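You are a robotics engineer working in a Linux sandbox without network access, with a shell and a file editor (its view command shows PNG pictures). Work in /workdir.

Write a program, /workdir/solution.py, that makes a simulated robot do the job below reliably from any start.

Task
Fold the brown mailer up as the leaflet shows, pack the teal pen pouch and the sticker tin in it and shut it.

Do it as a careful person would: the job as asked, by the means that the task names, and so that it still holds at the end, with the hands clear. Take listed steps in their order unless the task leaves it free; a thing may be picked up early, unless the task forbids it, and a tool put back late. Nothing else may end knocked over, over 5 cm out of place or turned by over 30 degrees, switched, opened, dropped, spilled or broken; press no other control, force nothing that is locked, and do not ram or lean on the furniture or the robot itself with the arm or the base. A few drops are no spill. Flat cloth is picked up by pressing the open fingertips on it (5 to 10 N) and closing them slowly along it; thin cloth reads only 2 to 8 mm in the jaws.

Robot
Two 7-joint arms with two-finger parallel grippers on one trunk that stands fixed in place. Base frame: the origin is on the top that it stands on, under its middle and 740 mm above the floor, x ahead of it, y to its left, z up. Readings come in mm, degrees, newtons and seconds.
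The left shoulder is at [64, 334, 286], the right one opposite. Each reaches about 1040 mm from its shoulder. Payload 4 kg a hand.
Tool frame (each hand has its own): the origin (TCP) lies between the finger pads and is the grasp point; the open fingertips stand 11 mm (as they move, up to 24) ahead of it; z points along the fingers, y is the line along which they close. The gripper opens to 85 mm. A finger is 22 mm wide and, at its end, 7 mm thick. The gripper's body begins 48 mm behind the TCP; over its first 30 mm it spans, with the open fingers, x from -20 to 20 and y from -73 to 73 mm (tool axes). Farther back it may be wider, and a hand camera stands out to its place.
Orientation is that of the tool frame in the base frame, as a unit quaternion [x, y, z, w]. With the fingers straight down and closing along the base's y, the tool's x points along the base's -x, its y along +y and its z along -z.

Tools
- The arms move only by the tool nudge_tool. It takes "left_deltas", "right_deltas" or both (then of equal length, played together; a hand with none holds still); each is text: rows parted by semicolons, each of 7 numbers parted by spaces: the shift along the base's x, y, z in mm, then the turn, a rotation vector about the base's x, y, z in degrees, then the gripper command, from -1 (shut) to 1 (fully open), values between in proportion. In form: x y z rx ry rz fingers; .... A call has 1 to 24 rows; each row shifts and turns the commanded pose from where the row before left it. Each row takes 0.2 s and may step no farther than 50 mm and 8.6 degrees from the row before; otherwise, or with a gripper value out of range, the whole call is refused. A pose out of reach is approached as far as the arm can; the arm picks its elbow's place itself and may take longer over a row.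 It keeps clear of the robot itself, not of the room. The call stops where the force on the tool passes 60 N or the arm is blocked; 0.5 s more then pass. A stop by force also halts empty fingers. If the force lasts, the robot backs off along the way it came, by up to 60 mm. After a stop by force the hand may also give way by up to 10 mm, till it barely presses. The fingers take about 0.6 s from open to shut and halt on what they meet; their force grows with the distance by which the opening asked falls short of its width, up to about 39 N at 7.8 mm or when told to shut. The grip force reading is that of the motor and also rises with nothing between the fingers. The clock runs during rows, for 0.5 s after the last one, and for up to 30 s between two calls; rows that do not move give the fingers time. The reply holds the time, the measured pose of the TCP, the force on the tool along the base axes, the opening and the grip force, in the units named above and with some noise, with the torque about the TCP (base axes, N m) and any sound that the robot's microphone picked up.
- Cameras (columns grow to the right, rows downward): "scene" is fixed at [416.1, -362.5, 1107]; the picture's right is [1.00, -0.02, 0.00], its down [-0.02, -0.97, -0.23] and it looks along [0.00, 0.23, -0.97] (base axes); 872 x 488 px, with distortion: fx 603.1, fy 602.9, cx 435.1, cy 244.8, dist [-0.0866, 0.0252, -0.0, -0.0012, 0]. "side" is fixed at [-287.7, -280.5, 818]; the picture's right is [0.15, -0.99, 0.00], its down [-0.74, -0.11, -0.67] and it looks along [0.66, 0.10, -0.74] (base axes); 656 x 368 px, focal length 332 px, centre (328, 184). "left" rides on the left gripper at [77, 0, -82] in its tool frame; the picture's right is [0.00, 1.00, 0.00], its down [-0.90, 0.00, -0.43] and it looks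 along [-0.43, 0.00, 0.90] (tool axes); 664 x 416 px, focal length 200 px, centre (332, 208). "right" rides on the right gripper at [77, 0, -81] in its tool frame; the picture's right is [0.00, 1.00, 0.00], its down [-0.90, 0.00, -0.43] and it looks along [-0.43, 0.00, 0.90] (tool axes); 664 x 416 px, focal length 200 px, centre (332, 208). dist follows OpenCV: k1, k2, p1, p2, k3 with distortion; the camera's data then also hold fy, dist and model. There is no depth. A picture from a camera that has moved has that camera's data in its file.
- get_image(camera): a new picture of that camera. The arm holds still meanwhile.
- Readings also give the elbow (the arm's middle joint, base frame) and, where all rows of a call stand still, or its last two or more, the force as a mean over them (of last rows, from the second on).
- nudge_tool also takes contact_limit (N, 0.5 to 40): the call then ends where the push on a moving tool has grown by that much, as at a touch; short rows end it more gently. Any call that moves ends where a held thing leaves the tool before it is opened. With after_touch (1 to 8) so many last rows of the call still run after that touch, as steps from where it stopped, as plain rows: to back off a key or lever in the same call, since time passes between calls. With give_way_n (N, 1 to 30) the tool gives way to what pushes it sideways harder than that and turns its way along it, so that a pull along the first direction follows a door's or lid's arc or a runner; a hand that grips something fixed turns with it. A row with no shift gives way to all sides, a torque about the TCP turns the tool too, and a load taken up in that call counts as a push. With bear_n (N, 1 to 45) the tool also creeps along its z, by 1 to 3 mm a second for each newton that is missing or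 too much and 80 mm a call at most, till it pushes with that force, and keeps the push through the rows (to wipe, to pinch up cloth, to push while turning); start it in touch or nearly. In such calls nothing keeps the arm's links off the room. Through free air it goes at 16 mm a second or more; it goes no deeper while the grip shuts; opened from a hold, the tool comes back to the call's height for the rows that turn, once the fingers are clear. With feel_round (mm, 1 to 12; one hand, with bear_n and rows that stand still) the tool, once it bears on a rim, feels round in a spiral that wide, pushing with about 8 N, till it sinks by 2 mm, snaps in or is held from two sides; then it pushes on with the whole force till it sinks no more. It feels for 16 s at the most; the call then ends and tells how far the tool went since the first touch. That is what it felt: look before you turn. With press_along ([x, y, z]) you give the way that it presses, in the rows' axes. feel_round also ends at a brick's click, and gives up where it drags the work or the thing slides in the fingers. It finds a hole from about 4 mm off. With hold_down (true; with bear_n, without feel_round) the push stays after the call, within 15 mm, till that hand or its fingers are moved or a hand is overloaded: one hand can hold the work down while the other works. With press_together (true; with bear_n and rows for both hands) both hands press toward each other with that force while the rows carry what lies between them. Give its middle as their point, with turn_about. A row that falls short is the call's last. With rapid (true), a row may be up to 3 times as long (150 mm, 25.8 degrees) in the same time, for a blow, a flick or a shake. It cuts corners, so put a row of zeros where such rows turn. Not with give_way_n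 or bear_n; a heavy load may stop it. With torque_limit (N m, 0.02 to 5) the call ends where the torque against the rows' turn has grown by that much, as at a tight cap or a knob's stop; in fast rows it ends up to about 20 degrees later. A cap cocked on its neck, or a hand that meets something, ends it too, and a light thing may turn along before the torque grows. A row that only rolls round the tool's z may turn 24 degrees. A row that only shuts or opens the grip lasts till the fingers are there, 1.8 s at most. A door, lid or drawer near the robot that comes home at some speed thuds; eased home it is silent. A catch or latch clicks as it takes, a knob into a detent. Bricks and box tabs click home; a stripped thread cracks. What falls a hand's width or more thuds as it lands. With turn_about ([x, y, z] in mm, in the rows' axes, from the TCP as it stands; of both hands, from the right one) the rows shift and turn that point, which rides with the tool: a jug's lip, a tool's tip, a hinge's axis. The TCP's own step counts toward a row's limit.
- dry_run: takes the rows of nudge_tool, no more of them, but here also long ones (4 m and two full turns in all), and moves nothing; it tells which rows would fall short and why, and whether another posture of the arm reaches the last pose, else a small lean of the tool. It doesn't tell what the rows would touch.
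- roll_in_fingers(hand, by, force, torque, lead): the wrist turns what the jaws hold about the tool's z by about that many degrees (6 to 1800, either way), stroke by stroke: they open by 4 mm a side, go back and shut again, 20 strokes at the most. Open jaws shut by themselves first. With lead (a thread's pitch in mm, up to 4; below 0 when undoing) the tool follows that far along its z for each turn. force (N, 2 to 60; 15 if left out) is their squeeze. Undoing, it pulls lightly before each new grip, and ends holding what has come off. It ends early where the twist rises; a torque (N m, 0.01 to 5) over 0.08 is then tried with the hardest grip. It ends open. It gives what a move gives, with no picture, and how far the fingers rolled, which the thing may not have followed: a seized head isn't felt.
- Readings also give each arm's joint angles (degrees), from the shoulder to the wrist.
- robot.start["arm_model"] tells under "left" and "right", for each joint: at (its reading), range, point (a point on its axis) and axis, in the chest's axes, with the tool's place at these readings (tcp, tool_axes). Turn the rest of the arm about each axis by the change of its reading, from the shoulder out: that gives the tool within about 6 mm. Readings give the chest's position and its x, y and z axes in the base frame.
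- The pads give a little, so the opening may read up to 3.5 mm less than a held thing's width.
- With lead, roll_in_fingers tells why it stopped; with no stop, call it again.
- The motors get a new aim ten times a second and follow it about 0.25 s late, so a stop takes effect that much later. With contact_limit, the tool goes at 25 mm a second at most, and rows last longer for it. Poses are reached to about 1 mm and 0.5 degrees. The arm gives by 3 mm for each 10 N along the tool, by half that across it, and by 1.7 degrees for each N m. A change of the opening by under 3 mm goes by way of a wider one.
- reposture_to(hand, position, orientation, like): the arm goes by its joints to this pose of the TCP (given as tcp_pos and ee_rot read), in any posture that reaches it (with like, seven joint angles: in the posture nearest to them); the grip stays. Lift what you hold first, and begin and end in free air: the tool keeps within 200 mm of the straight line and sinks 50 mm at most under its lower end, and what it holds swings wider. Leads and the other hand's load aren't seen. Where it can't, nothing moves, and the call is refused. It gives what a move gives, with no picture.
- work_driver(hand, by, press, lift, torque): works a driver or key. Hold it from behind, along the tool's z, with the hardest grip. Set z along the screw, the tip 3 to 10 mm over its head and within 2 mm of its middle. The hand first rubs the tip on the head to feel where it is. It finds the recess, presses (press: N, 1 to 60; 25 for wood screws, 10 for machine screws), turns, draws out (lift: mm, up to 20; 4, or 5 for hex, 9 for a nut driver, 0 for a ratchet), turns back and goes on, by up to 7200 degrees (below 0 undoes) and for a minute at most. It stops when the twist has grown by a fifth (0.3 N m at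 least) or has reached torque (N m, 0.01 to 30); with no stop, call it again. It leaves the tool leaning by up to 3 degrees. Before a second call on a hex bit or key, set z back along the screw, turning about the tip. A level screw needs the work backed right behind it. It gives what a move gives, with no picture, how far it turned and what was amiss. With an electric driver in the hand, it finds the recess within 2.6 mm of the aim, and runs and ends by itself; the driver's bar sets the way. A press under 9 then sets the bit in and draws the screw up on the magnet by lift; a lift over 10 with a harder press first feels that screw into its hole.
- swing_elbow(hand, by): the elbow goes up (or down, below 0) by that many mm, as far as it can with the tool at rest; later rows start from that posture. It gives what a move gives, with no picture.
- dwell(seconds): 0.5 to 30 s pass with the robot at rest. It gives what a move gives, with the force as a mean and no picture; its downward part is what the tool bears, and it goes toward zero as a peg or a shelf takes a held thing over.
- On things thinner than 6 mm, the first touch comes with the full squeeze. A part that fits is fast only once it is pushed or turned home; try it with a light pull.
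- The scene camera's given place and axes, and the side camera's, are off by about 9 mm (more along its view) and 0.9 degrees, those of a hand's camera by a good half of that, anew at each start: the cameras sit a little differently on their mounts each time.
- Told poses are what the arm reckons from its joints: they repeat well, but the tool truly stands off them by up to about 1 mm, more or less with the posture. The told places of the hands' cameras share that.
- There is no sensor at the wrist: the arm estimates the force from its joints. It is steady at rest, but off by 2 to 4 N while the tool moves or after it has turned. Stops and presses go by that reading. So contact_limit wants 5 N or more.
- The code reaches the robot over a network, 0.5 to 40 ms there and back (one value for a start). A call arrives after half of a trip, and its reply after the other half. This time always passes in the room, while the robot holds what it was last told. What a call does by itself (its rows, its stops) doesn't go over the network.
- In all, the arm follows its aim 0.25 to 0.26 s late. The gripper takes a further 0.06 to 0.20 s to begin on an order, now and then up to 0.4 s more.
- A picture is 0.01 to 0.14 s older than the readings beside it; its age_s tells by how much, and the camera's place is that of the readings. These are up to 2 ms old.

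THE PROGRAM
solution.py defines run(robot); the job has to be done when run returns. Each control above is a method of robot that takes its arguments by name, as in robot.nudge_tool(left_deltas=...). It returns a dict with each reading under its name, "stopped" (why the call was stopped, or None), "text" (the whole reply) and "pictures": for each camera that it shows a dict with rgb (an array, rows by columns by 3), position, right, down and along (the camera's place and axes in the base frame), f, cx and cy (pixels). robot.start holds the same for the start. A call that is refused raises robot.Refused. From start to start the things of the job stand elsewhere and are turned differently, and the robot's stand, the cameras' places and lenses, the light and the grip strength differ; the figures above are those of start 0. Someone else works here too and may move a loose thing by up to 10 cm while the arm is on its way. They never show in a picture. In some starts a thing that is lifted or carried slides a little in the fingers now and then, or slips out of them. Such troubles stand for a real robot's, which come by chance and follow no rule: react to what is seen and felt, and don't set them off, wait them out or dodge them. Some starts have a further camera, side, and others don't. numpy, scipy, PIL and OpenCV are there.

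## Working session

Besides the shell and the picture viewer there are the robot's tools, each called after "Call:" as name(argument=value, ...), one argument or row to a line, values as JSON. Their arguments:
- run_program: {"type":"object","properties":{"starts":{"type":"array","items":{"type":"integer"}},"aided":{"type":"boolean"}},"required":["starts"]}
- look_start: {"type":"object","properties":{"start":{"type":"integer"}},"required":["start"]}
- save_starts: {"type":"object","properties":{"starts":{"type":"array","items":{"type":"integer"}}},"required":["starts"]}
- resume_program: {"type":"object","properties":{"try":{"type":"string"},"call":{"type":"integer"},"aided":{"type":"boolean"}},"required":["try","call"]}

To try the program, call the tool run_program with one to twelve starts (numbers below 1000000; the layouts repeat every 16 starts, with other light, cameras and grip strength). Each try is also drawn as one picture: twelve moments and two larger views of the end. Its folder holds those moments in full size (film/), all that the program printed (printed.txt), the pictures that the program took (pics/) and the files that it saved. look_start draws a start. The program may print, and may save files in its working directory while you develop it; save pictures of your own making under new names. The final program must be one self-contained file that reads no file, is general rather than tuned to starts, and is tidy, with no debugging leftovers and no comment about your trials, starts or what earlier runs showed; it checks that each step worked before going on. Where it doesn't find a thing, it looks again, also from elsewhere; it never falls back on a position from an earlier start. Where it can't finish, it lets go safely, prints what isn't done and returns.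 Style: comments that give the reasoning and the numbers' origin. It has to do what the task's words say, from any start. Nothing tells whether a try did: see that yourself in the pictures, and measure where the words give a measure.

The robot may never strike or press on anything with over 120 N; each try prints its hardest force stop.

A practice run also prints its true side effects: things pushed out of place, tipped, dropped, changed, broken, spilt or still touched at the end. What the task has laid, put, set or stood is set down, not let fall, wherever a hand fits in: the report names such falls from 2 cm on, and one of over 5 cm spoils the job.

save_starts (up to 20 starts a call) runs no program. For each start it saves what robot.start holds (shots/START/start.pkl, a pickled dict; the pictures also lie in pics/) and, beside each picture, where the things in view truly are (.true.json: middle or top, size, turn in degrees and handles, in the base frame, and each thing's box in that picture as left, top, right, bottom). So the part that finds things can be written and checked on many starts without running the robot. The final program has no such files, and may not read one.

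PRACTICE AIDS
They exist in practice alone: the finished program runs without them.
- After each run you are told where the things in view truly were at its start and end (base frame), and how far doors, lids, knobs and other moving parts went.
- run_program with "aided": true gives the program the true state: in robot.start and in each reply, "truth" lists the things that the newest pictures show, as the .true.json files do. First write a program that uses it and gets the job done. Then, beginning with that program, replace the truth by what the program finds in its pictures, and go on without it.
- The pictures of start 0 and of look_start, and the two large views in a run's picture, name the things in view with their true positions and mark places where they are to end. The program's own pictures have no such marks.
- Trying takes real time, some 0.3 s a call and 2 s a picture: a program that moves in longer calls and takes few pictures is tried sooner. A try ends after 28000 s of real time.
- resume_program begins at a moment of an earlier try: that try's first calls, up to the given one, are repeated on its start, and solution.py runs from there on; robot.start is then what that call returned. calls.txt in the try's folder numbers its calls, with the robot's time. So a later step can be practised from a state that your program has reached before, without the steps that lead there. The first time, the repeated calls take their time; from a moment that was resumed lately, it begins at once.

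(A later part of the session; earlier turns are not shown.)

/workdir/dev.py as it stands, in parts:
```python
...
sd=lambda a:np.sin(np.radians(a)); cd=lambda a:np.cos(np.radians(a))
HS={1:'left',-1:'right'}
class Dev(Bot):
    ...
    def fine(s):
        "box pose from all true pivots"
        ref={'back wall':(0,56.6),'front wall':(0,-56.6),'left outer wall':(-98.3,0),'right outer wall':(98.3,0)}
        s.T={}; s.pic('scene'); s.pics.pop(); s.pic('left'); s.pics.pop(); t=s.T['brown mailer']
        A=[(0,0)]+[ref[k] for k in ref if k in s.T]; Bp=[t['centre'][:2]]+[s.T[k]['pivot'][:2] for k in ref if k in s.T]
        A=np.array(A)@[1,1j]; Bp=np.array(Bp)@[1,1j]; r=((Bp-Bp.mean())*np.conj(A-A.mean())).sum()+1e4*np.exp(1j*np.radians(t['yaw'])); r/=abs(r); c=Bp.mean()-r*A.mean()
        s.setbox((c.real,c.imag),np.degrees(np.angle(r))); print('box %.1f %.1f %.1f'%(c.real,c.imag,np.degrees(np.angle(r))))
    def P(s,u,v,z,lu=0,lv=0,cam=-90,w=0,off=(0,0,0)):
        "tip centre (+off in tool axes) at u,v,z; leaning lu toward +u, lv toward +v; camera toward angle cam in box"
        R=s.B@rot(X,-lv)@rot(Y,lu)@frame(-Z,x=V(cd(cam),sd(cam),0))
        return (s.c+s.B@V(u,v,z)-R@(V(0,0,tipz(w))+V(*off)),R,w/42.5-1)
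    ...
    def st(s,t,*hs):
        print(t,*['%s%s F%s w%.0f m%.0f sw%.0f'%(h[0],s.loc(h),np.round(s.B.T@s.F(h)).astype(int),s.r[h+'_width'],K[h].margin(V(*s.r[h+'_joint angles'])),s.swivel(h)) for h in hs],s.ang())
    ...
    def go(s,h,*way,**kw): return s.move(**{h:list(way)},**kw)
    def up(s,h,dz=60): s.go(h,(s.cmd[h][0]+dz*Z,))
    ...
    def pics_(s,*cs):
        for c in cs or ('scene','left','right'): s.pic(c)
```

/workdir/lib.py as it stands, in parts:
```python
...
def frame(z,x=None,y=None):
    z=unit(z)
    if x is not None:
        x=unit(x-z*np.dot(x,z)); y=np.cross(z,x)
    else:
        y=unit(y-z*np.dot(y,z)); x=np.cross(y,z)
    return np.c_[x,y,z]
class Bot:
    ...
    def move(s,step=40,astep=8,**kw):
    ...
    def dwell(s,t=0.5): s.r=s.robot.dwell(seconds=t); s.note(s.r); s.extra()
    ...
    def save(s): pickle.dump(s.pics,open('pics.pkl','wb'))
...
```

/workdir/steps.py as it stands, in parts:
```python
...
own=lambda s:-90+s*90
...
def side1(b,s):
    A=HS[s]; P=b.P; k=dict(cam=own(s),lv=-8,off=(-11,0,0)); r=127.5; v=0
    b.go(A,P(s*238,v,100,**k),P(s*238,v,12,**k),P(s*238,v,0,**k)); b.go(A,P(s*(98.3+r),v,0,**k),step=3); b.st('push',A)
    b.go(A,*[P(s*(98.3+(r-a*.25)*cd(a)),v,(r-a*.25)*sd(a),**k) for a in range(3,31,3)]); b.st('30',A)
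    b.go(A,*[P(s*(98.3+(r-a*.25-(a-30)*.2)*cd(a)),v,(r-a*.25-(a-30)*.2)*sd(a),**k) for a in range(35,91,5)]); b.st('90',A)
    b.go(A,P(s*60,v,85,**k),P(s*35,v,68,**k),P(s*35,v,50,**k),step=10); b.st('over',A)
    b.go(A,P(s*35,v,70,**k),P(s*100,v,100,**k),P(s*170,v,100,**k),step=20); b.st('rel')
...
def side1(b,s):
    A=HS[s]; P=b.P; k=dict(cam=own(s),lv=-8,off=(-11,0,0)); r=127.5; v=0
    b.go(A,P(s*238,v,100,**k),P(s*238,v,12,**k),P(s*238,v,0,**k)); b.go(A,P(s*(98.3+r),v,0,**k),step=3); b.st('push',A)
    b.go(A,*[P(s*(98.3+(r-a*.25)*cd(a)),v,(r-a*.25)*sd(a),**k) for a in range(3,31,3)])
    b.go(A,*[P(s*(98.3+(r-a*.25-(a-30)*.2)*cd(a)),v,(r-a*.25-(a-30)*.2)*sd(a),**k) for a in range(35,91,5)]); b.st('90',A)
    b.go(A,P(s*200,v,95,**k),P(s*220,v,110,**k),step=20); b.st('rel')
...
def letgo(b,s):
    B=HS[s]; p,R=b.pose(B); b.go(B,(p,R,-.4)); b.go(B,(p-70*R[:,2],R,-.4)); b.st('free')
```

```bash
cd /workdir
tail -1 runs/023_start4/calls.txt; cat >> steps.py <<'EOF'
def side2(b,s,lean=15):
    A=HS[s]
    def Q(u1,w,z,l=lean): return b.P(s*u1,-5,z,w=w,lu=s*l,lv=-8,off=(0,s*w/2,0))
    b.go(A,Q(222,50,110),Q(222,50,52)); b.go(A,Q(205,50,56),Q(180,50,75),Q(150,50,84),Q(120,50,86),Q(80,50,80),Q(56,50,72),step=10); b.st('sweep')
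    b.go(A,Q(55,50,50),step=6); b.go(A,Q(53,48,32,0),step=5,astep=3); b.st('down')
    b.go(A,*[Q(u,101-u,max(12,32-(u-53)*.9),0) for u in range(58,91,4)],Q(90,10,12,0)[:2]+(-1,)); b.st('shut',A)
    b.go(A,Q(90,10,12,0)[:2]+(8/42.5-1,)); b.st('ease')
    b.go(A,Q(77,36,12,0)); b.go(A,Q(77,36,78,0)); b.st('rel')
    b.go(A,b.P(s*93,-5,78,lv=-8)); b.go(A,b.P(s*93,-5,58,lv=-8),step=3); b.st('seat',A); b.up(A,30); b.st('rel')
def hold_side(b,s,v=-5,lv=-8):
    A=HS[s]; Q=lambda w,z:b.P(s*95,v,z,w=9,lv=lv)[:2]+(w/42.5-1,)
    b.go(A,Q(40,90),Q(40,30)); b.go(A,Q(0,30)); b.go(A,Q(0,26)); b.st('hold',A)
def lidpt(L,s,t): return 60-s*sd(L)-t*cd(L),64.4+s*cd(L)-t*sd(L)
def tuck1(b,s=1):
    A=HS[s]
    def Q(L,T,w,r=24):
        v,z=lidpt(L,108.8+r*cd(T),r*sd(T)); return b.P(s*35,v,z,cam=own(s),lv=-(L+T),w=3)[:2]+(w/42.5-1,)
    b.go(A,b.P(s*60,-30,270,cam=own(s)),Q(-4,0,70,90),Q(-4,0,70)); b.go(A,Q(-4,0,0)); b.st('pinch',A)
    b.go(A,*[Q(-4-T*.2,T,0) for T in range(5,86,5)]); b.st('T',A)
    b.go(A,*[Q(-21+(85-T)*.4,T,0) for T in range(80,44,-5)]); b.go(A,Q(-5,45,30)); b.go(A,Q(-5,45,30,90)); b.st('rel')
def wings(b):
    def f(W,L,w,back=0,lam=25):
        out={}
        for s,h in HS.items():
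            d=V(s*cd(W),-sd(W),0); R=b.B@rot(X,L)@frame(-cd(lam)*Z-sd(lam)*d,x=d); r=34
            out[h]=[(b.c+b.B@V(s*(87+r*cd(W)),*lidpt(L,68,r*sd(W)))-R[:,2]*(24+back),R,w/42.5-1)]
        return out
    cat=lambda L:{h:sum([l[h] for l in L],[]) for h in H}
    b.move(**{h:[b.P(s*190,-40,200,cam=own(s))] for s,h in HS.items()})
    b.move(**cat([f(15,-4,70,60),f(15,-4,70)])); b.move(**f(15,-4,0)); b.st('pinch',*H)
    b.move(**cat([f(W,-4,0) for W in range(20,101,5)])); b.st('100',*H)
    b.move(**cat([f(100-max(0,L-20)*.3,L,0) for L in range(0,46,5)])); b.st('L45',*H); b.pic('scene')
    b.move(**f(92,45,22)); b.move(**f(92,45,22,70)); b.st('rel')
EOF
cat > solution.py <<'EOF'
import sys; sys.path.insert(0,'/workdir')
from steps import *
def run(robot):
    b=Dev(robot); b.fine(); hold_side(b,1); letgo(b,-1); b.go('right',b.P(-180,-50,110,cam=own(-1))); b.fine(); side1(b,-1); side2(b,-1)
    hold_side(b,-1,-20,-15); letgo(b,1); b.fine(); b.dwell(); print('CLOCK',b.r['clock'])
    tuck1(b); letgo(b,-1); b.fine(); wings(b); b.pics_('left'); b.save()
EOF
```

```text
116 238.2 s nudge_tool
```

Call:
resume_program(
  try="023_start4",
  call=116,
  aided=true,
)

```text
start 4: the program ran to its end; ended at 317 s after 53 calls; force stops 0; side effects: none; picture: runs/024_start4/film.png
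truly, at the start (base frame, mm): brown mailer middle [227.0, -31.0, 2.0], turned 73.0 degrees; teal pen pouch middle [267.0, -419.0, 11.0], turned 74.0 degrees; brown mailer inside top [223.0, -30.0, 3.0], turned 73.0 degrees; sticker tin middle [101.0, 224.0, 9.0], turned -22.0 degrees; brown mailer right front ear middle [345.0, 58.0, 2.0], turned to -0.0 degrees (shut 90.0, open 0.0); brown mailer right wall top middle [275.0, 127.0, 2.0], turned to 0.0 degrees (shut 90.0, open 0.0); brown mailer right inner wall middle [285.0, 159.0, 2.0], turned to 0.0 degrees (shut 90.0, open 0.0); brown mailer right outer wall middle [265.0, 93.0, 2.0], turned to -0.0 degrees (shut 90.0, open 0.0); brown mailer front wall middle [311.0, -57.0, 2.0], turned to 0.0 degrees (shut 90.0, open 0.0); brown mailer left front ear middle [275.0, -171.0, 2.0], turned to -0.0 degrees (shut 90.0, open 0.0); brown mailer right back ear middle [179.0, 109.0, 2.0], turned to 0.0 degrees (shut 90.0, open 0.0); brown mailer left inner wall middle [170.0, -222.0, 2.0], turned to 0.0 degrees (shut 90.0, open 0.0); brown mailer left wall top middle [179.0, -189.0, 2.0], turned to 0.0 degrees (shut 90.0, open 0.0); brown mailer left outer wall middle [190.0, -156.0, 2.0], turned to -0.0 degrees (shut 90.0, open 0.0)
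truly, at the end (base frame, mm): brown mailer middle [359.0, -8.0, 2.0], turned 87.0 degrees; teal pen pouch middle [267.0, -419.0, 11.0], turned 74.0 degrees; brown mailer inside top [355.0, -8.0, 3.0], turned 87.0 degrees; sticker tin middle [101.0, 224.0, 9.0], turned -22.0 degrees; brown mailer right wall top middle [364.0, 87.0, 64.0], turned to 92.4 degrees (shut 90.0, open 0.0); brown mailer left wall top middle [354.0, -103.0, 65.0], turned to 87.9 degrees (shut 90.0, open 0.0); brown mailer right lid wing middle [336.0, 95.0, 112.0], turned to 51.5 degrees (shut 90.0, open 0.0); brown mailer right front ear middle [397.0, 85.0, 33.0], turned to 89.5 degrees (shut 90.0, open 0.0); brown mailer left lid wing middle [326.0, -107.0, 111.0], turned to 55.8 degrees (shut 90.0, open 0.0); brown mailer left front ear middle [387.0, -105.0, 33.0], turned to 89.5 degrees (shut 90.0, open 0.0); brown mailer right outer wall middle [364.0, 90.0, 33.0], turned to 89.5 degrees (shut 90.0, open 0.0); brown mailer right inner wall middle [364.0, 83.0, 33.0], turned to 86.9 degrees (shut 90.0, open 0.0); brown mailer left inner wall middle [354.0, -100.0, 34.0], turned to 91.4 degrees (shut 90.0, open 0.0); brown mailer left outer wall middle [354.0, -107.0, 33.0], turned to 89.5 degrees (shut 90.0, open 0.0); brown mailer left back ear middle [320.0, -101.0, 34.0], turned to 89.4 degrees (shut 90.0, open 0.0); brown mailer front wall middle [417.0, -11.0, 33.0], turned to 86.9 degrees (shut 90.0, open 0.0)
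truly, parts that move: brown mailer right front ear turns from 90 (shut) to 0 (open) degrees: -0 at the start, -0 to 89.9 on the way, 89.5 at the end; brown mailer right wall top turns from 90 (shut) to 0 (open) degrees: 0 at the start, 0 to 94.1 on the way, 92.4 at the end; brown mailer right inner wall turns from 90 (shut) to 0 (open) degrees: 0 at the start, 0 to 110.1 on the way, 86.9 at the end; brown mailer right outer wall turns from 90 (shut) to 0 (open) degrees: -0 at the start, -0 to 90.3 on the way, 89.5 at the end; brown mailer front wall turns from 90 (shut) to 0 (open) degrees: 0 at the start, 0 to 87.4 on the way, 86.9 at the end; brown mailer left front ear turns from 90 (shut) to 0 (open) degrees: -0 at the start, -0 to 90 on the way, 89.5 at the end; brown mailer right back ear turns from 90 (shut) to 0 (open) degrees: 0 at the start, 0 to 0 on the way, 0 at the end; brown mailer left inner wall turns from 90 (shut) to 0 (open) degrees: 0 at the start, 0 to 108.1 on the way, 91.4 at the end
box 347.4 -1.3 90.9
hold l[94.6 -5.  30.4] F[ 5 -1 10] w10 m33 sw4 lbe=89 rwt=94 lfe=89 riw=87 row=90 rfe=90 bw=90 fw=87 347,-1,2 y91 t0 
free lbe=85 bw=88
box 347.4 -1.1 90.9
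push r[-239.5    0.2    0.2] F[-8 -2  4] w0 m20 sw-1 bw=85 348,0,2 y91 t0 
90 r[-109.1    0.2   93. ] F[-1 -2  0] w0 m34 sw-1 lwt=79 liw=15 low=41 348,1,2 y91 t0 
rel lwt=38 liw=2 low=15
sweep lwt=76 liw=10 low=90 lbe=89 348,0,2 y91 t0 
down lwt=95 liw=37
shut r[-94.4  -5.9  14.5] F[ 1  0 10] w9 m33 sw-7 lwt=72 liw=108 348,-1,2 y91 t0 
ease lwt=77 liw=104
rel liw=102
   >> heard : click, click
seat r[-91.2  -5.8  66.7] F[-1  2 19] w0 m35 sw-7 lwt=89 liw=91
rel 
hold r[-94.7 -19.9  30.1] F[1 1 8] w10 m43 sw-8 
free 
box 348.1 -1.0 91.1
CLOCK 285.3
pinch l[ 34.8  68.6 196.9] F[4 0 0] w3 m28 sw-2 lid=2
T l[ 34.7  75.1 179.5] F[ 3 -1  7] w3 m8 sw-0 tf=81 lid=-11 347,-1,2 y92 t0 
rel tf=39 lid=1 348,-1,2 y91 t0 
free 348,0,2 y91 t0 
box 347.7 -0.4 91.2
pinch l[119.5  54.6 133.9] F[ 0 -4  3] w3 m9 sw1 r[-119.6   56.7  133. ] F[ 2 -2 -1] w3 m11 sw-2 llw=16 rlw=14 351,0,2 y90 t0 
100 l[ 81.8  31.6 135.7] F[ 4 -2  5] w3 m47 sw7 r[-80.7  31.7 134.7] F[ 1 -2 -1] w3 m47 sw-9 llw=101 rlw=98 350,-2,2 y90 t0 
L45 l[ 85.6 -12.2  90.5] F[ 3 -2 12] w3 m-1 sw14 r[-85.1 -11.2  89.5] F[-2 -2 -1] w3 m-1 sw-30 llw=94 rlw=91 349,-3,3 y90 t1 
   >> left hand out of reach, approached as far as the arm can : row 1 (row 1: joint 6 at its end (1 is at the shoulder); short by 21.0 mm and 1.0 degrees)
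   >> right hand out of reach, approached as far as the arm can : row 1 (row 1: joint 6 at its end (1 is at the shoulder); short by 31.0 mm and 1.0 degrees)
STOP left hand out of reach, approached as far as the arm can
rel llw=56 rlw=52 359,-8,2 y87 t0
```

```bash
cd /workdir; python3 viz.py all 2 0.9; tail -24 runs/024_start4/calls.txt | tr '\n' ';' | sed 's/nudge_tool/n/g'
```

```text
146 283.1 s n;147 284.2 s n;148 284.2 s get_image;149 284.2 s get_image;150 285.3 s dwell;151 289.2 s n;152 290.7 s n;153 294.6 s n;154 296.7 s n;155 298.0 s n;156 298.9 s n;157 300.1 s n;158 301.0 s n;159 301.0 s get_image;160 301.1 s get_image;161 304.0 s n;162 305.8 s n;163 307.0 s n;164 310.9 s n;165 313.7 s n;166 313.8 s get_image;167 315.8 s n;168 317.3 s n;169 317.3 s get_image;
```

View /workdir/v/m.png

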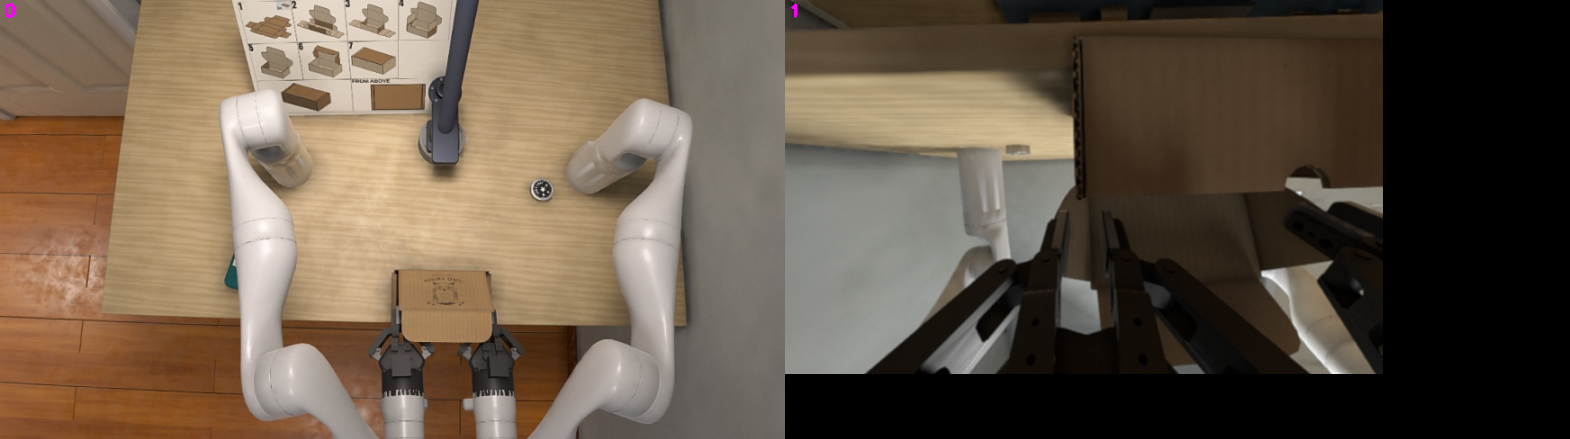

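```bash
cd /workdir; cat >> steps.py <<'EOF'
def lidst(b,t,*hs):
    for c in H: b.pic(c); b.pics.pop()
    b.st(t,*hs)
def wings(b):
    def f(W,L,w,back=0,lam=10):
        out={}
        for s,h in HS.items():
            d=V(s*cd(W),-sd(W),0); R=b.B@rot(X,L)@frame(-cd(lam)*Z-sd(lam)*d,x=d); r=36
            out[h]=[(b.c+b.B@V(s*(87+r*cd(W)),*lidpt(L,72,r*sd(W)))-R[:,2]*(24+back),R,w/42.5-1)]
        return out
    cat=lambda L:{h:sum([l[h] for l in L],[]) for h in H}
    b.move(**{h:[b.P(s*190,-40,200,cam=own(s))] for s,h in HS.items()})
    b.move(**cat([f(10,-2,70,60),f(10,-2,70)])); b.move(**f(10,-2,0)); b.st('pinch',*H)
    b.move(**cat([f(W,-2,0) for W in range(18,99,5)])); lidst(b,'100')
    b.move(**cat([f(98-max(0,L-20)*.25,L,0) for L in range(3,49,5)])); lidst(b,'L48',*H)
    b.move(**f(91,48,22)); lidst(b,'open'); b.move(**cat([f(91,48,22,25),f(91,44,22,60)])); lidst(b,'rel')
def straddle(b,s,L,sf,tf,sr,tr,u=25):
    "front tip at lid coords (sf,tf), rear tip (sr,tr)"
    f,r=V(*lidpt(L,sf,tf)),V(*lidpt(L,sr,tr)); m=(f+r)/2; d=r-f
    return b.P(s*u,*m,cam=own(s),lv=-np.degrees(np.arctan2(d[1],d[0])),w=np.linalg.norm(d))
def tuck2(b,s=1,L=40):
    A,B=HS[s],HS[-s]; S=lambda *a:straddle(b,s,*a)
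    b.move(**{h:[b.P(k*190,-120,200,cam=own(k))] for k,h in HS.items()})
    b.go(A,S(L-15,200,42,186,-8),S(L-10,165,42,151,-8)); b.go(A,S(L,109,42,95,-3),step=8); lidst(b,'T90',A)
    b.go(A,S(L,90,35,82,-2),S(L,82,24,78,-1.5),step=5); lidst(b,'T135',A); b.pic(A)
    b.go(A,*[S(l,82,24,74,-1.5) for l in range(L+4,69,4)]); lidst(b,'L68',A); b.pic(A)
    Q=lambda L,s_,t=-1.5:b.P(-s*45,*lidpt(L,s_,t),cam=own(-s),lu=-s*5,off=(0,s*7,0))
    b.go(B,b.P(-s*150,20,170,cam=own(-s)),Q(68,45,-60),Q(68,45,-10)); b.go(B,Q(68,45),step=4); b.st('on',B)
    p,R,=b.cmd[A]; b.go(A,(p-70*R[:,2],),step=8); lidst(b,'out')
    for l in (76,84,90,96): b.go(B,Q(l,45),step=3); lidst(b,l,B)
    b.up(B,50); b.dwell(3); lidst(b,'rel'); b.pics_()
EOF
cat > solution.py <<'EOF'
import sys; sys.path.insert(0,'/workdir')
from steps import *
def run(robot):
    b=Dev(robot); b.fine(); wings(b); b.fine(); b.dwell(); print('CLOCK',b.r['clock']); tuck2(b); b.save()
EOF
```

```text
(no output)
```

Call:
resume_program(
  try="024_start4",
  call=158,
  aided=true,
)

```text
start 4: the program ran to its end; ended at 342 s after 57 calls; force stops 0; side effects: none; picture: runs/025_start4/film.png
truly, at the start (base frame, mm): brown mailer middle [227.0, -31.0, 2.0], turned 73.0 degrees; teal pen pouch middle [267.0, -419.0, 11.0], turned 74.0 degrees; brown mailer inside top [223.0, -30.0, 3.0], turned 73.0 degrees; sticker tin middle [101.0, 224.0, 9.0], turned -22.0 degrees; brown mailer right front ear middle [345.0, 58.0, 2.0], turned to -0.0 degrees (shut 90.0, open 0.0); brown mailer right wall top middle [275.0, 127.0, 2.0], turned to 0.0 degrees (shut 90.0, open 0.0); brown mailer right inner wall middle [285.0, 159.0, 2.0], turned to 0.0 degrees (shut 90.0, open 0.0); brown mailer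 right outer wall middle [265.0, 93.0, 2.0], turned to -0.0 degrees (shut 90.0, open 0.0); brown mailer front wall middle [311.0, -57.0, 2.0], turned to 0.0 degrees (shut 90.0, open 0.0); brown mailer left front ear middle [275.0, -171.0, 2.0], turned to -0.0 degrees (shut 90.0, open 0.0); brown mailer right back ear middle [179.0, 109.0, 2.0], turned to 0.0 degrees (shut 90.0, open 0.0); brown mailer left inner wall middle [170.0, -222.0, 2.0], turned to 0.0 degrees (shut 90.0, open 0.0); brown mailer left wall top middle [179.0, -189.0, 2.0], turned to 0.0 degrees (shut 90.0, open 0.0); brown mailer left outer wall middle [190.0, -156.0, 2.0], turned to -0.0 degrees (shut 90.0, open 0.0)
truly, at the end (base frame, mm): brown mailer middle [283.0, 42.0, 2.0], turned 96.0 degrees; teal pen pouch middle [267.0, -419.0, 11.0], turned 74.0 degrees; brown mailer inside top [279.0, 41.0, 3.0], turned 96.0 degrees; sticker tin middle [101.0, 224.0, 9.0], turned -22.0 degrees; brown mailer left lid wing middle [266.0, -63.0, 111.0], turned to 49.0 degrees (shut 90.0, open 0.0); brown mailer left wall top middle [292.0, -53.0, 64.0], turned to 94.9 degrees (shut 90.0, open 0.0); brown mailer left front ear middle [325.0, -50.0, 33.0], turned to 89.5 degrees (shut 90.0, open 0.0); brown mailer tuck flap middle [285.0, 42.0, 171.0], turned to 63.1 degrees (shut 90.0, open 0.0); brown mailer left outer wall middle [293.0, -56.0, 33.0], turned to 89.6 degrees (shut 90.0, open 0.0); brown mailer left inner wall middle [292.0, -50.0, 33.0], turned to 84.9 degrees (shut 90.0, open 0.0); brown mailer left back ear middle [258.0, -56.0, 34.0], turned to 89.5 degrees (shut 90.0, open 0.0); brown mailer lid middle [240.0, 37.0, 116.0], turned to 24.2 degrees (shut 90.0, open 0.0); brown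 mailer front wall middle [341.0, 47.0, 33.0], turned to 86.9 degrees (shut 90.0, open 0.0); brown mailer back wall middle [224.0, 36.0, 33.0], turned to 85.3 degrees (shut 90.0, open 0.0); brown mailer right wall top middle [273.0, 136.0, 64.0], turned to 94.9 degrees (shut 90.0, open 0.0); brown mailer right lid wing middle [246.0, 140.0, 111.0], turned to 50.2 degrees (shut 90.0, open 0.0)
truly, parts that move: brown mailer right front ear turns from 90 (shut) to 0 (open) degrees: -0 at the start, -0 to 89.7 on the way, 89.5 at the end; brown mailer right wall top turns from 90 (shut) to 0 (open) degrees: 0 at the start, 0 to 95 on the way, 94.9 at the end; brown mailer right inner wall turns from 90 (shut) to 0 (open) degrees: 0 at the start, 0 to 86.9 on the way, 85.3 at the end; brown mailer right outer wall turns from 90 (shut) to 0 (open) degrees: -0 at the start, -0 to 90.2 on the way, 89.5 at the end; brown mailer front wall turns from 90 (shut) to 0 (open) degrees: 0 at the start, 0 to 87 on the way, 86.9 at the end; brown mailer left front ear turns from 90 (shut) to 0 (open) degrees: -0 at the start, -0 to 90 on the way, 89.5 at the end; brown mailer right back ear turns from 90 (shut) to 0 (open) degrees: 0 at the start, 0 to 89.5 on the way, 89.5 at the end; brown mailer left inner wall turns from 90 (shut) to 0 (open) degrees: 0 at the start, 0 to 108.1 on the way, 84.9 at the end
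box 347.7 -0.4 91.2
pinch l[122.7  55.8 136.3] F[ 2 -2  1] w3 m15 sw-1 r[-122.1   56.1  136.6] F[ 2 -1 -2] w3 m16 sw1 lwt=88 lfe=90 tf=39 liw=91 low=90 llw=10 lbe=89 fw=87 lid=3 bw=84 rlw=10 rwt=92 rfe=90 row=90 riw=87 351,0,2 y91 t0 
100 tf=30 llw=98 rlw=97 rbe=89 350,-1,2 y91 t0 
L48 l[ 87.1 -17.9  86.3] F[ 2 -1  5] w3 m12 sw10 r[-86.1 -18.1  85.6] F[ 1 -2 -1] w3 m9 sw-12 llw=91 rlw=91 349,0,2 y91 t0 
open llw=51 lid=22 rlw=51 349,-1,2 y91 t0 
rel 
box 349.1 -1.3 91.1
CLOCK 316.7
T90 l[ 24.4 -21.  131.7] F[ 5 -3  6] w48 m39 sw-7 lwt=89 tf=123 liw=90 lid=24 349,-1,3 y91 t1 
T135 l[ 24.8   0.2 118.2] F[ 4 -1  2] w26 m33 sw-7 tf=65 310,-4,2 y97 t0 
L68 l[ 24.7 -16.   83.5] F[4 0 3] w26 m14 sw-5 tf=63 308,-5,2 y97 t0 
on r[-45.   11.5  83.2] F[ 0 -2  2] w0 m29 sw3 rwt=95 lwt=95 llw=49 liw=85 lid=26 287,44,2 y99 t0 
out riw=85
76 r[-45.1   9.3  76.2] F[ 1 -1  0] w0 m28 sw3 lid=24 286,43,2 y98 t0 
84 r[-44.6   8.6  71.4] F[ 0 -1  1] w0 m28 sw3 285,42,2 y97 t0 
90 r[-44.7   8.4  66.2] F[ 2 -2  1] w0 m28 sw3 lid=26 283,42,2 y96 t0 
96 r[-44.4   8.2  65.7] F[ 0 -1 11] w0 m28 sw3 
rel lid=24
```

```bash
cd /workdir; sed -n 160,172p runs/025_start4/calls.txt | tr '\n' ';' | sed 's/nudge_tool/n/g'; cat >> steps.py <<'EOF'
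def onlid(b,s,L,s_,t=-1.5,u=30): return b.P(s*u,*lidpt(L,s_,t),cam=own(s),lv=-8,off=(0,-s*7,0))
def handover(b,s=-1,L=48):
    B,A=HS[s],HS[-s]; Q=lambda *a:onlid(b,s,*a)
    letgo(b,s); b.go(B,b.P(s*150,-70,190,cam=-90,lv=-20),b.P(s*120,10,190,cam=own(s),lv=-8),b.P(s*30,5,190,cam=own(s),lv=-8),Q(L,75,-12)); b.go(B,Q(L+1,75),step=3); b.st('on',B)
    letgo(b,-s); b.go(A,b.P(-s*130,-140,130,cam=-90,lv=-40)); lidst(b,'out')
    b.go(B,*[Q(l,75) for l in range(L+4,73,4)],step=3); lidst(b,'72',B); b.dwell(30)
    b.go(B,*[Q(l,75) for l in range(68,20,-6)]); b.up(B,40); lidst(b,'rel'); b.pic(A)
def tuck2(b,s=1,L=36):
    A,B=HS[s],HS[-s]; S=lambda *a:straddle(b,s,*a)
    b.move(**{h:[b.P(k*190,-120,200,cam=own(k))] for k,h in HS.items()})
    b.go(A,S(L-5,200,42,186,-8),S(L-3,170,42,156,-8)); b.go(A,S(L,135,42,121,-3),step=8); lidst(b,'T60',A); b.go(A,S(L,109,42,95,-3),step=8); lidst(b,'T90',A)
    b.go(A,S(L,92,35,84,-2),step=5); lidst(b,'T115',A); b.go(A,S(L,82,24,78,-1.5),step=5); lidst(b,'T135',A); b.pic(A)
    b.go(A,*[S(l,82,24,74,-1.5) for l in range(L+4,69,4)]); lidst(b,'L68',A); b.pic(A)
    Q=lambda *a:onlid(b,-s,*a,u=50)
    b.go(B,b.P(-s*150,20,170,cam=own(-s)),Q(68,45,-60),Q(68,45,-10)); b.go(B,Q(68,45),step=4); b.st('on',B)
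    p,R,=b.cmd[A]; b.go(A,(p-70*R[:,2],),step=8); lidst(b,'out')
    for l in (76,84,90,96): b.go(B,Q(l,45),step=3); lidst(b,l,B)
    b.up(B,50); b.dwell(3); lidst(b,'rel'); b.pics_()
EOF
cat > solution.py <<'EOF'
import sys; sys.path.insert(0,'/workdir')
from steps import *
def run(robot):
    b=Dev(robot); b.fine(); handover(b); b.fine(); b.dwell(); print('CLOCK',b.r['clock']); tuck2(b); b.save()
EOF
```

```text
160 301.1 s get_image;161 304.0 s n;162 305.5 s n;163 307.0 s n;164 310.9 s n;165 311.0 s get_image;166 311.0 s get_image;167 313.5 s n;168 313.5 s get_image;169 313.6 s get_image;170 314.5 s n;171 314.5 s get_image;172 314.5 s get_image;
```

Call:
resume_program(
  try="025_start4",
  call=167,
  aided=true,
)

```text
start 4: the program ran to its end; ended at 391 s after 66 calls; force stops 0; side effects: none; picture: runs/026_start4/film.png
truly, at the start (base frame, mm): brown mailer middle [227.0, -31.0, 2.0], turned 73.0 degrees; teal pen pouch middle [267.0, -419.0, 11.0], turned 74.0 degrees; brown mailer inside top [223.0, -30.0, 3.0], turned 73.0 degrees; sticker tin middle [101.0, 224.0, 9.0], turned -22.0 degrees; brown mailer right front ear middle [345.0, 58.0, 2.0], turned to -0.0 degrees (shut 90.0, open 0.0); brown mailer right wall top middle [275.0, 127.0, 2.0], turned to 0.0 degrees (shut 90.0, open 0.0); brown mailer right inner wall middle [285.0, 159.0, 2.0], turned to 0.0 degrees (shut 90.0, open 0.0); brown mailer right outer wall middle [265.0, 93.0, 2.0], turned to -0.0 degrees (shut 90.0, open 0.0); brown mailer front wall middle [311.0, -57.0, 2.0], turned to 0.0 degrees (shut 90.0, open 0.0); brown mailer left front ear middle [275.0, -171.0, 2.0], turned to -0.0 degrees (shut 90.0, open 0.0); brown mailer right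 back ear middle [179.0, 109.0, 2.0], turned to 0.0 degrees (shut 90.0, open 0.0); brown mailer left inner wall middle [170.0, -222.0, 2.0], turned to 0.0 degrees (shut 90.0, open 0.0); brown mailer left wall top middle [179.0, -189.0, 2.0], turned to 0.0 degrees (shut 90.0, open 0.0); brown mailer left outer wall middle [190.0, -156.0, 2.0], turned to -0.0 degrees (shut 90.0, open 0.0)
truly, at the end (base frame, mm): brown mailer middle [327.0, -5.0, 2.0], turned 95.0 degrees; teal pen pouch middle [267.0, -419.0, 11.0], turned 74.0 degrees; brown mailer inside top [323.0, -5.0, 3.0], turned 95.0 degrees; sticker tin middle [101.0, 224.0, 9.0], turned -22.0 degrees; brown mailer tuck flap middle [394.0, 2.0, 116.0], turned to 2.5 degrees (shut 90.0, open 0.0); brown mailer lid middle [317.0, -6.0, 86.0], turned to 71.5 degrees (shut 90.0, open 0.0); brown mailer left lid wing middle [335.0, -92.0, 64.0], turned to 88.5 degrees (shut 90.0, open 0.0); brown mailer left wall top middle [336.0, -100.0, 65.0], turned to 87.9 degrees (shut 90.0, open 0.0); brown mailer left inner wall middle [336.0, -96.0, 34.0], turned to 91.5 degrees (shut 90.0, open 0.0); brown mailer left front ear middle [370.0, -96.0, 33.0], turned to 89.5 degrees (shut 90.0, open 0.0); brown mailer left outer wall middle [337.0, -103.0, 33.0], turned to 89.5 degrees (shut 90.0, open 0.0); brown mailer front wall middle [386.0, 1.0, 33.0], turned to 86.4 degrees (shut 90.0, open 0.0); brown mailer back wall middle [269.0, -10.0, 33.0], turned to 85.8 degrees (shut 90.0, open 0.0); brown mailer right lid wing middle [318.0, 82.0, 64.0], turned to 88.5 degrees (shut 90.0, open 0.0); brown mailer right front ear middle [352.0, 93.0, 33.0], turned to 89.5 degrees (shut 90.0, open 0.0); brown mailer right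 wall top middle [319.0, 90.0, 64.0], turned to 92.3 degrees (shut 90.0, open 0.0)
truly, parts that move: brown mailer right front ear turns from 90 (shut) to 0 (open) degrees: -0 at the start, -0 to 89.5 on the way, 89.5 at the end; brown mailer right wall top turns from 90 (shut) to 0 (open) degrees: 0 at the start, 0 to 92.5 on the way, 92.3 at the end; brown mailer right inner wall turns from 90 (shut) to 0 (open) degrees: 0 at the start, 0 to 87.1 on the way, 87.1 at the end; brown mailer right outer wall turns from 90 (shut) to 0 (open) degrees: -0 at the start, -0 to 89.5 on the way, 89.5 at the end; brown mailer front wall turns from 90 (shut) to 0 (open) degrees: 0 at the start, 0 to 86.9 on the way, 86.4 at the end; brown mailer left front ear turns from 90 (shut) to 0 (open) degrees: -0 at the start, -0 to 89.5 on the way, 89.5 at the end; brown mailer right back ear turns from 90 (shut) to 0 (open) degrees: 0 at the start, 0 to 89.5 on the way, 89.5 at the end; brown mailer left inner wall turns from 90 (shut) to 0 (open) degrees: 0 at the start, 0 to 91.5 on the way, 91.5 at the end
box 349.0 0.0 91.1
   >> right hand out of reach, approached as far as the arm can : row 2 (row 2: joint 6 at its end (1 is at the shoulder); short by 21.0 mm and 0.0 degrees)
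STOP right hand out of reach, approached as far as the arm can
free rlw=91 llw=88 rwt=92 lwt=88 lfe=90 rfe=90 liw=91 riw=87 row=90 low=90 rbe=90 lbe=90 tf=30 lid=52 fw=87 350,0,2 y91 t0 
on r[-29.5  -0.9 118.7] F[-1  6 11] w0 m42 sw-7 rlw=92 lid=55 bw=86 353,1,2 y93 t0 
free rlw=88 tf=27 lid=56 354,0,2 y93 t0 
out tf=30
72 r[-30.3 -17.8  88.8] F[ 2 -3  1] w0 m43 sw-7 lid=77 356,-1,2 y94 t0 
rel lid=59
box 356.4 -1.2 93.8
CLOCK 364.6
T60 l[ 25.3 -30.  156. ] F[ 3 -2  0] w48 m42 sw3 
T90 l[ 24.6 -16.2 136.2] F[ 3 -3  2] w48 m46 sw3 tf=39 353,-2,2 y94 t0 
T115 l[ 25.   -6.2 126.1] F[ 3 -1  2] w38 m43 sw4 lid=66 337,-3,2 y95 t0 
T135 l[ 25.7   3.1 123.1] F[ 4 -2  2] w26 m40 sw4 lid=67 328,-3,2 y95 t0 
L68 l[ 24.8 -17.6  84.1] F[4 0 4] w26 m17 sw9 lid=88 325,-3,2 y95 t0 
on r[-50.3  13.2  81.7] F[ 1 -1  0] w0 m40 sw-8 
out lid=83
76 r[-50.5   9.1  75.9] F[ 2 -2  0] w0 m40 sw-8 lid=88 327,-5,2 y95 t0 
84 r[-50.    8.5  71.6] F[0 1 6] w0 m40 sw-8 lid=90 tf=29 328,-5,2 y95 t0 
90 r[-50.    8.2  68.5] F[ 0  1 12] w0 m40 sw-8 lid=92 tf=13 328,-4,2 y95 t0 
96 r[-49.7   8.   64.9] F[ 0  1 16] w0 m40 sw-8 lid=95 tf=-13
rel lid=72 tf=2 327,-5,2 y95 t0
```

```bash
cd /workdir; cat >> steps.py <<'EOF'
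def wingpose(b,W,L,w,back=0,lam=10):
    out={}
    for s,h in HS.items():
        d=V(s*cd(W),-sd(W),0); R=b.B@rot(X,L)@frame(-cd(lam)*Z-sd(lam)*d,x=d); r=36
        out[h]=[(b.c+b.B@V(s*(87+r*cd(W)),*lidpt(L,72,r*sd(W)))-R[:,2]*(24+back),R,w/42.5-1)]
    return out
cat=lambda L:{h:sum([l[h] for l in L],[]) for h in H}
EOF
cat > solution.py <<'EOF'
import sys; sys.path.insert(0,'/workdir')
from steps import *
def run(robot):
    b=Dev(robot); b.fine(); b.dwell(30); b.dwell(30); f=lambda *a:wingpose(b,*a)
    b.move(**f(91,48,16)); lidst(b,'open'); b.move(**cat([f(91,48,16,25),f(91,44,16,60)])); lidst(b,'rel'); b.dwell(10); lidst(b,'10s')
    b.fine(); b.dwell(); print('CLOCK',b.r['clock']); tuck2(b,1,int(b.T['lid']['now']-5)); b.save()
EOF
```

```text
(no output)
```

Call:
resume_program(
  try="025_start4",
  call=167,
  aided=true,
)

```text
start 4: the program ran to its end; ended at 416 s after 60 calls; force stops 0; side effects: order box on the floor; picture: runs/027_start4/film.png
truly, at the start (base frame, mm): brown mailer middle [227.0, -31.0, 2.0], turned 73.0 degrees; teal pen pouch middle [267.0, -419.0, 11.0], turned 74.0 degrees; brown mailer inside top [223.0, -30.0, 3.0], turned 73.0 degrees; sticker tin middle [101.0, 224.0, 9.0], turned -22.0 degrees; brown mailer right front ear middle [345.0, 58.0, 2.0], turned to -0.0 degrees (shut 90.0, open 0.0); brown mailer right wall top middle [275.0, 127.0, 2.0], turned to 0.0 degrees (shut 90.0, open 0.0); brown mailer right inner wall middle [285.0, 159.0, 2.0], turned to 0.0 degrees (shut 90.0, open 0.0); brown mailer right outer wall middle [265.0, 93.0, 2.0], turned to -0.0 degrees (shut 90.0, open 0.0); brown mailer front wall middle [311.0, -57.0, 2.0], turned to 0.0 degrees (shut 90.0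, open 0.0); brown mailer left front ear middle [275.0, -171.0, 2.0], turned to -0.0 degrees (shut 90.0, open 0.0); brown mailer right back ear middle [179.0, 109.0, 2.0], turned to 0.0 degrees (shut 90.0, open 0.0); brown mailer left inner wall middle [170.0, -222.0, 2.0], turned to 0.0 degrees (shut 90.0, open 0.0); brown mailer left wall top middle [179.0, -189.0, 2.0], turned to 0.0 degrees (shut 90.0, open 0.0); brown mailer left outer wall middle [190.0, -156.0, 2.0], turned to -0.0 degrees (shut 90.0, open 0.0)
truly, at the end (base frame, mm): brown mailer middle [299.0, 314.0, -643.0], turned -56.0 degrees; teal pen pouch middle [267.0, -419.0, 11.0], turned 74.0 degrees; brown mailer inside top [303.0, 315.0, -643.0], turned -56.0 degrees; sticker tin middle [101.0, 224.0, 9.0], turned -22.0 degrees
truly, parts that move: brown mailer right front ear turns from 90 (shut) to 0 (open) degrees: -0 at the start, -0 to 89.5 on the way, 89.5 at the end; brown mailer right wall top turns from 90 (shut) to 0 (open) degrees: 0 at the start, 0 to 92.4 on the way, 92.4 at the end; brown mailer right inner wall turns from 90 (shut) to 0 (open) degrees: 0 at the start, 0 to 87 on the way, 87 at the end; brown mailer right outer wall turns from 90 (shut) to 0 (open) degrees: -0 at the start, -0 to 89.5 on the way, 89.5 at the end; brown mailer front wall turns from 90 (shut) to 0 (open) degrees: 0 at the start, 0 to 86.9 on the way, 86.9 at the end; brown mailer left front ear turns from 90 (shut) to 0 (open) degrees: -0 at the start, -0 to 89.5 on the way, 89.5 at the end; brown mailer right back ear turns from 90 (shut) to 0 (open) degrees: 0 at the start, 0 to 89.5 on the way, 89.5 at the end; brown mailer left inner wall turns from 90 (shut) to 0 (open) degrees: 0 at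 the start, 0 to 91.5 on the way, 91.5 at the end
box 349.0 0.0 91.1
open rlw=82 llw=84 rwt=92 lwt=88 lfe=90 rfe=90 liw=92 riw=87 row=90 low=90 rbe=90 lbe=90 tf=30 fw=87 lid=30 350,-1,2 y91 t0 
rel rlw=83 lid=23 453,2,40 y91 t29 
10s 432,2,32 y91 t17 
box 431.4 1.7 91.1
CLOCK 388.4
   >> heard : thud
STOP stopped in row 11 (right hand): the held thing left the tool; the commanded pose is now the measured one
T60 l[ 25.2   1.6 179.4] F[ 3 -2  0] w47 m52 sw-10 299,314,-643 y-56 t76 
T90 l[ 25.8   9.9 154.8] F[ 3 -1  1] w47 m52 sw-10 
T115 l[ 25.6  16.3 142.6] F[ 3 -2  0] w38 m53 sw-9 
T135 l[ 24.9  24.8 136.9] F[ 4 -2  0] w26 m51 sw-9 
L68 l[ 25.  -15.1  85.7] F[ 2 -1  2] w26 m0 sw-6 
on r[-50.   11.2  82.1] F[0 0 2] w0 m52 sw8 
   >> left hand out of reach, approached as far as the arm can : row 4 (row 4: joint 6 at its end (1 is at the shoulder); short by 7.0 mm and 2.0 degrees)
STOP left hand out of reach, approached as far as the arm can
out 
76 r[-50.    9.8  76.1] F[ 1 -2  1] w0 m52 sw8 
84 r[-50.    8.2  70. ] F[1 0 1] w0 m52 sw8 
90 r[-49.7   7.9  65.3] F[ 2 -1  0] w0 m51 sw8 
96 r[-49.7   8.6  60.5] F[ 1 -3  0] w0 m51 sw8 
rel
```

```bash
cd /workdir
grep " 364.6" runs/026_start4/calls.txt; cat >> steps.py <<'EOF'
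def tuck3(b,s=1,L=55):
    A,B=HS[s],HS[-s]; P=b.P
    b.go(B,P(-s*60,60,200,cam=-90),P(-s*40,80,200,cam=own(s)),P(-s*15,85,200,cam=90,w=80),P(-s*15,85,40,cam=90,w=80)); b.go(B,P(-s*15,73.5,40,cam=90,w=80),step=4); b.st('back',B)
    def S(L,T,r,lean,w):
        v,z=lidpt(L,108.8+r*cd(T)+1.5*sd(T),r*sd(T)-1.5*cd(T)); return P(s*10,v,z,cam=own(s),lv=-lean,w=w,off=(0,s*w/2,0))
    b.go(A,P(s*100,-120,220,cam=own(s)),S(L-15,20,42,25,50),S(L-3,28,42,25,50))
    b.go(A,*[S(L-3,T,42,25,50) for T in range(35,71,5)]); lidst(b,'T70',A)
    b.go(A,*[S(L-3,T,42-(T-70)*.25,25,50-(T-70)*.2) for T in range(75,116,5)]); lidst(b,'T115',A); b.pic(A)
    b.go(A,*[S(l,115,30,25+l-L+3,41) for l in range(L,70,3)]); lidst(b,'L68',A); b.pic(A)
    def Q(L,lean,w): return P(s*10,*lidpt(L,78,-1.5),cam=own(s),lv=-lean,w=w,off=(0,-s*w/2,0))
    b.go(A,*[Q(69+i,40-i*5,44+i*3) for i in range(8)]); lidst(b,'L76',A); b.pic(A)
    for l in (83,90,94): b.go(A,Q(l,5,65),step=3); lidst(b,l,A)
    b.up(A,50); b.dwell(3); lidst(b,'rel'); b.go(B,P(-s*15,90,40,cam=90,w=80),P(-s*15,90,150,cam=90,w=80)); b.dwell(30); lidst(b,'30s'); b.pics_()
EOF
cat > solution.py <<'EOF'
import sys; sys.path.insert(0,'/workdir')
from steps import *
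def run(robot):
    b=Dev(robot); b.fine(); tuck3(b); b.save()
EOF
```

```text
190 364.6 s dwell
```

Call:
resume_program(
  try="026_start4",
  call=190,
  aided=true,
)

```text
start 4: the program ran to its end; ended at 428 s after 41 calls; force stops 0; side effects: none; picture: runs/028_start4/film.png
truly, at the start (base frame, mm): brown mailer middle [227.0, -31.0, 2.0], turned 73.0 degrees; teal pen pouch middle [267.0, -419.0, 11.0], turned 74.0 degrees; brown mailer inside top [223.0, -30.0, 3.0], turned 73.0 degrees; sticker tin middle [101.0, 224.0, 9.0], turned -22.0 degrees; brown mailer right front ear middle [345.0, 58.0, 2.0], turned to -0.0 degrees (shut 90.0, open 0.0); brown mailer right wall top middle [275.0, 127.0, 2.0], turned to 0.0 degrees (shut 90.0, open 0.0); brown mailer right inner wall middle [285.0, 159.0, 2.0], turned to 0.0 degrees (shut 90.0, open 0.0); brown mailer right outer wall middle [265.0, 93.0, 2.0], turned to -0.0 degrees (shut 90.0, open 0.0); brown mailer front wall middle [311.0, -57.0, 2.0], turned to 0.0 degrees (shut 90.0, open 0.0); brown mailer left front ear middle [275.0, -171.0, 2.0], turned to -0.0 degrees (shut 90.0, open 0.0); brown mailer right back ear middle [179.0, 109.0, 2.0], turned to 0.0 degrees (shut 90.0, open 0.0); brown mailer left inner wall middle [170.0, -222.0, 2.0], turned to 0.0 degrees (shut 90.0, open 0.0); brown mailer left wall top middle [179.0, -189.0, 2.0], turned to 0.0 degrees (shut 90.0, open 0.0); brown mailer left outer wall middle [190.0, -156.0, 2.0], turned to -0.0 degrees (shut 90.0, open 0.0)
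truly, at the end (base frame, mm): brown mailer middle [363.0, 0.0, 2.0], turned 94.0 degrees; teal pen pouch middle [267.0, -419.0, 11.0], turned 74.0 degrees; brown mailer inside top [359.0, 0.0, 3.0], turned 94.0 degrees; sticker tin middle [101.0, 224.0, 9.0], turned -22.0 degrees; brown mailer lid middle [356.0, 0.0, 62.0], turned to 96.8 degrees (shut 90.0, open 0.0); brown mailer front wall middle [421.0, 4.0, 33.0], turned to 86.8 degrees (shut 90.0, open 0.0); brown mailer tuck flap middle [413.0, 3.0, 32.0], turned to 82.1 degrees (shut 90.0, open 0.0); brown mailer right wall top middle [357.0, 95.0, 64.0], turned to 92.2 degrees (shut 90.0, open 0.0); brown mailer right front ear middle [390.0, 97.0, 33.0], turned to 89.5 degrees (shut 90.0, open 0.0); brown mailer right lid wing middle [350.0, 87.0, 39.0], turned to 89.0 degrees (shut 90.0, open 0.0); brown mailer left wall top middle [369.0, -95.0, 65.0], turned to 87.8 degrees (shut 90.0, open 0.0); brown mailer right inner wall middle [357.0, 91.0, 33.0], turned to 87.1 degrees (shut 90.0, open 0.0); brown mailer right outer wall middle [356.0, 98.0, 33.0], turned to 89.5 degrees (shut 90.0, open 0.0); brown mailer back wall middle [304.0, -4.0, 33.0], turned to 85.6 degrees (shut 90.0, open 0.0); brown mailer left front ear middle [402.0, -93.0, 33.0], turned to 89.5 degrees (shut 90.0, open 0.0); brown mailer left lid wing middle [361.0, -88.0, 39.0], turned to 89.0 degrees (shut 90.0, open 0.0)
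truly, parts that move: brown mailer right front ear turns from 90 (shut) to 0 (open) degrees: -0 at the start, -0 to 89.5 on the way, 89.5 at the end; brown mailer right wall top turns from 90 (shut) to 0 (open) degrees: 0 at the start, 0 to 92.4 on the way, 92.2 at the end; brown mailer right inner wall turns from 90 (shut) to 0 (open) degrees: 0 at the start, 0 to 87.1 on the way, 87.1 at the end; brown mailer right outer wall turns from 90 (shut) to 0 (open) degrees: -0 at the start, -0 to 89.5 on the way, 89.5 at the end; brown mailer front wall turns from 90 (shut) to 0 (open) degrees: 0 at the start, 0 to 86.9 on the way, 86.8 at the end; brown mailer left front ear turns from 90 (shut) to 0 (open) degrees: -0 at the start, -0 to 89.5 on the way, 89.5 at the end; brown mailer right back ear turns from 90 (shut) to 0 (open) degrees: 0 at the start, 0 to 89.5 on the way, 89.5 at the end; brown mailer left inner wall turns from 90 (shut) to 0 (open) degrees: 0 at the start, 0 to 91.5 on the way, 91.5 at the end
box 356.4 -1.2 93.8
back r[-14.   74.4  41.3] F[-2  0  0] w80 m29 sw-42 lid=59 tf=30 llw=88 lwt=88 rlw=88 bw=86 rfe=90 lbe=90 liw=91 low=90 rwt=92 fw=87 lfe=90 row=90 riw=87 rbe=90 356,-1,2 y94 t0 
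T70 l[ 10.2 -40.8 121.6] F[ 2 -4  4] w50 m38 sw3 lid=60 tf=60
T115 l[ 10.5 -17.4 110.6] F[ 4 -7  3] w43 m42 sw3 lid=57 tf=104 354,-1,2 y94 t0 
L68 l[ 10.4 -25.4  90.8] F[ 3 -4  4] w43 m27 sw6 lid=70 tf=106
L76 l[  9.5 -46.4  82.5] F[ 2 -2  0] w65 m45 sw-0 lid=79 tf=94 362,0,2 y94 t0 
83 l[  9.4 -49.2  73.5] F[1 0 4] w66 m45 sw0 lid=86 tf=90
90 l[  9.8 -50.5  63.7] F[ 2 -2  4] w66 m46 sw0 lid=94 tf=85 363,0,2 y94 t0 
94 l[  9.8 -50.6  60.1] F[ 4 -1  6] w66 m46 sw0 lid=97 tf=82
rel 
30s
```

```bash
cd /workdir; python3 viz.py all 3 0.6
```

```text
(no output)
```

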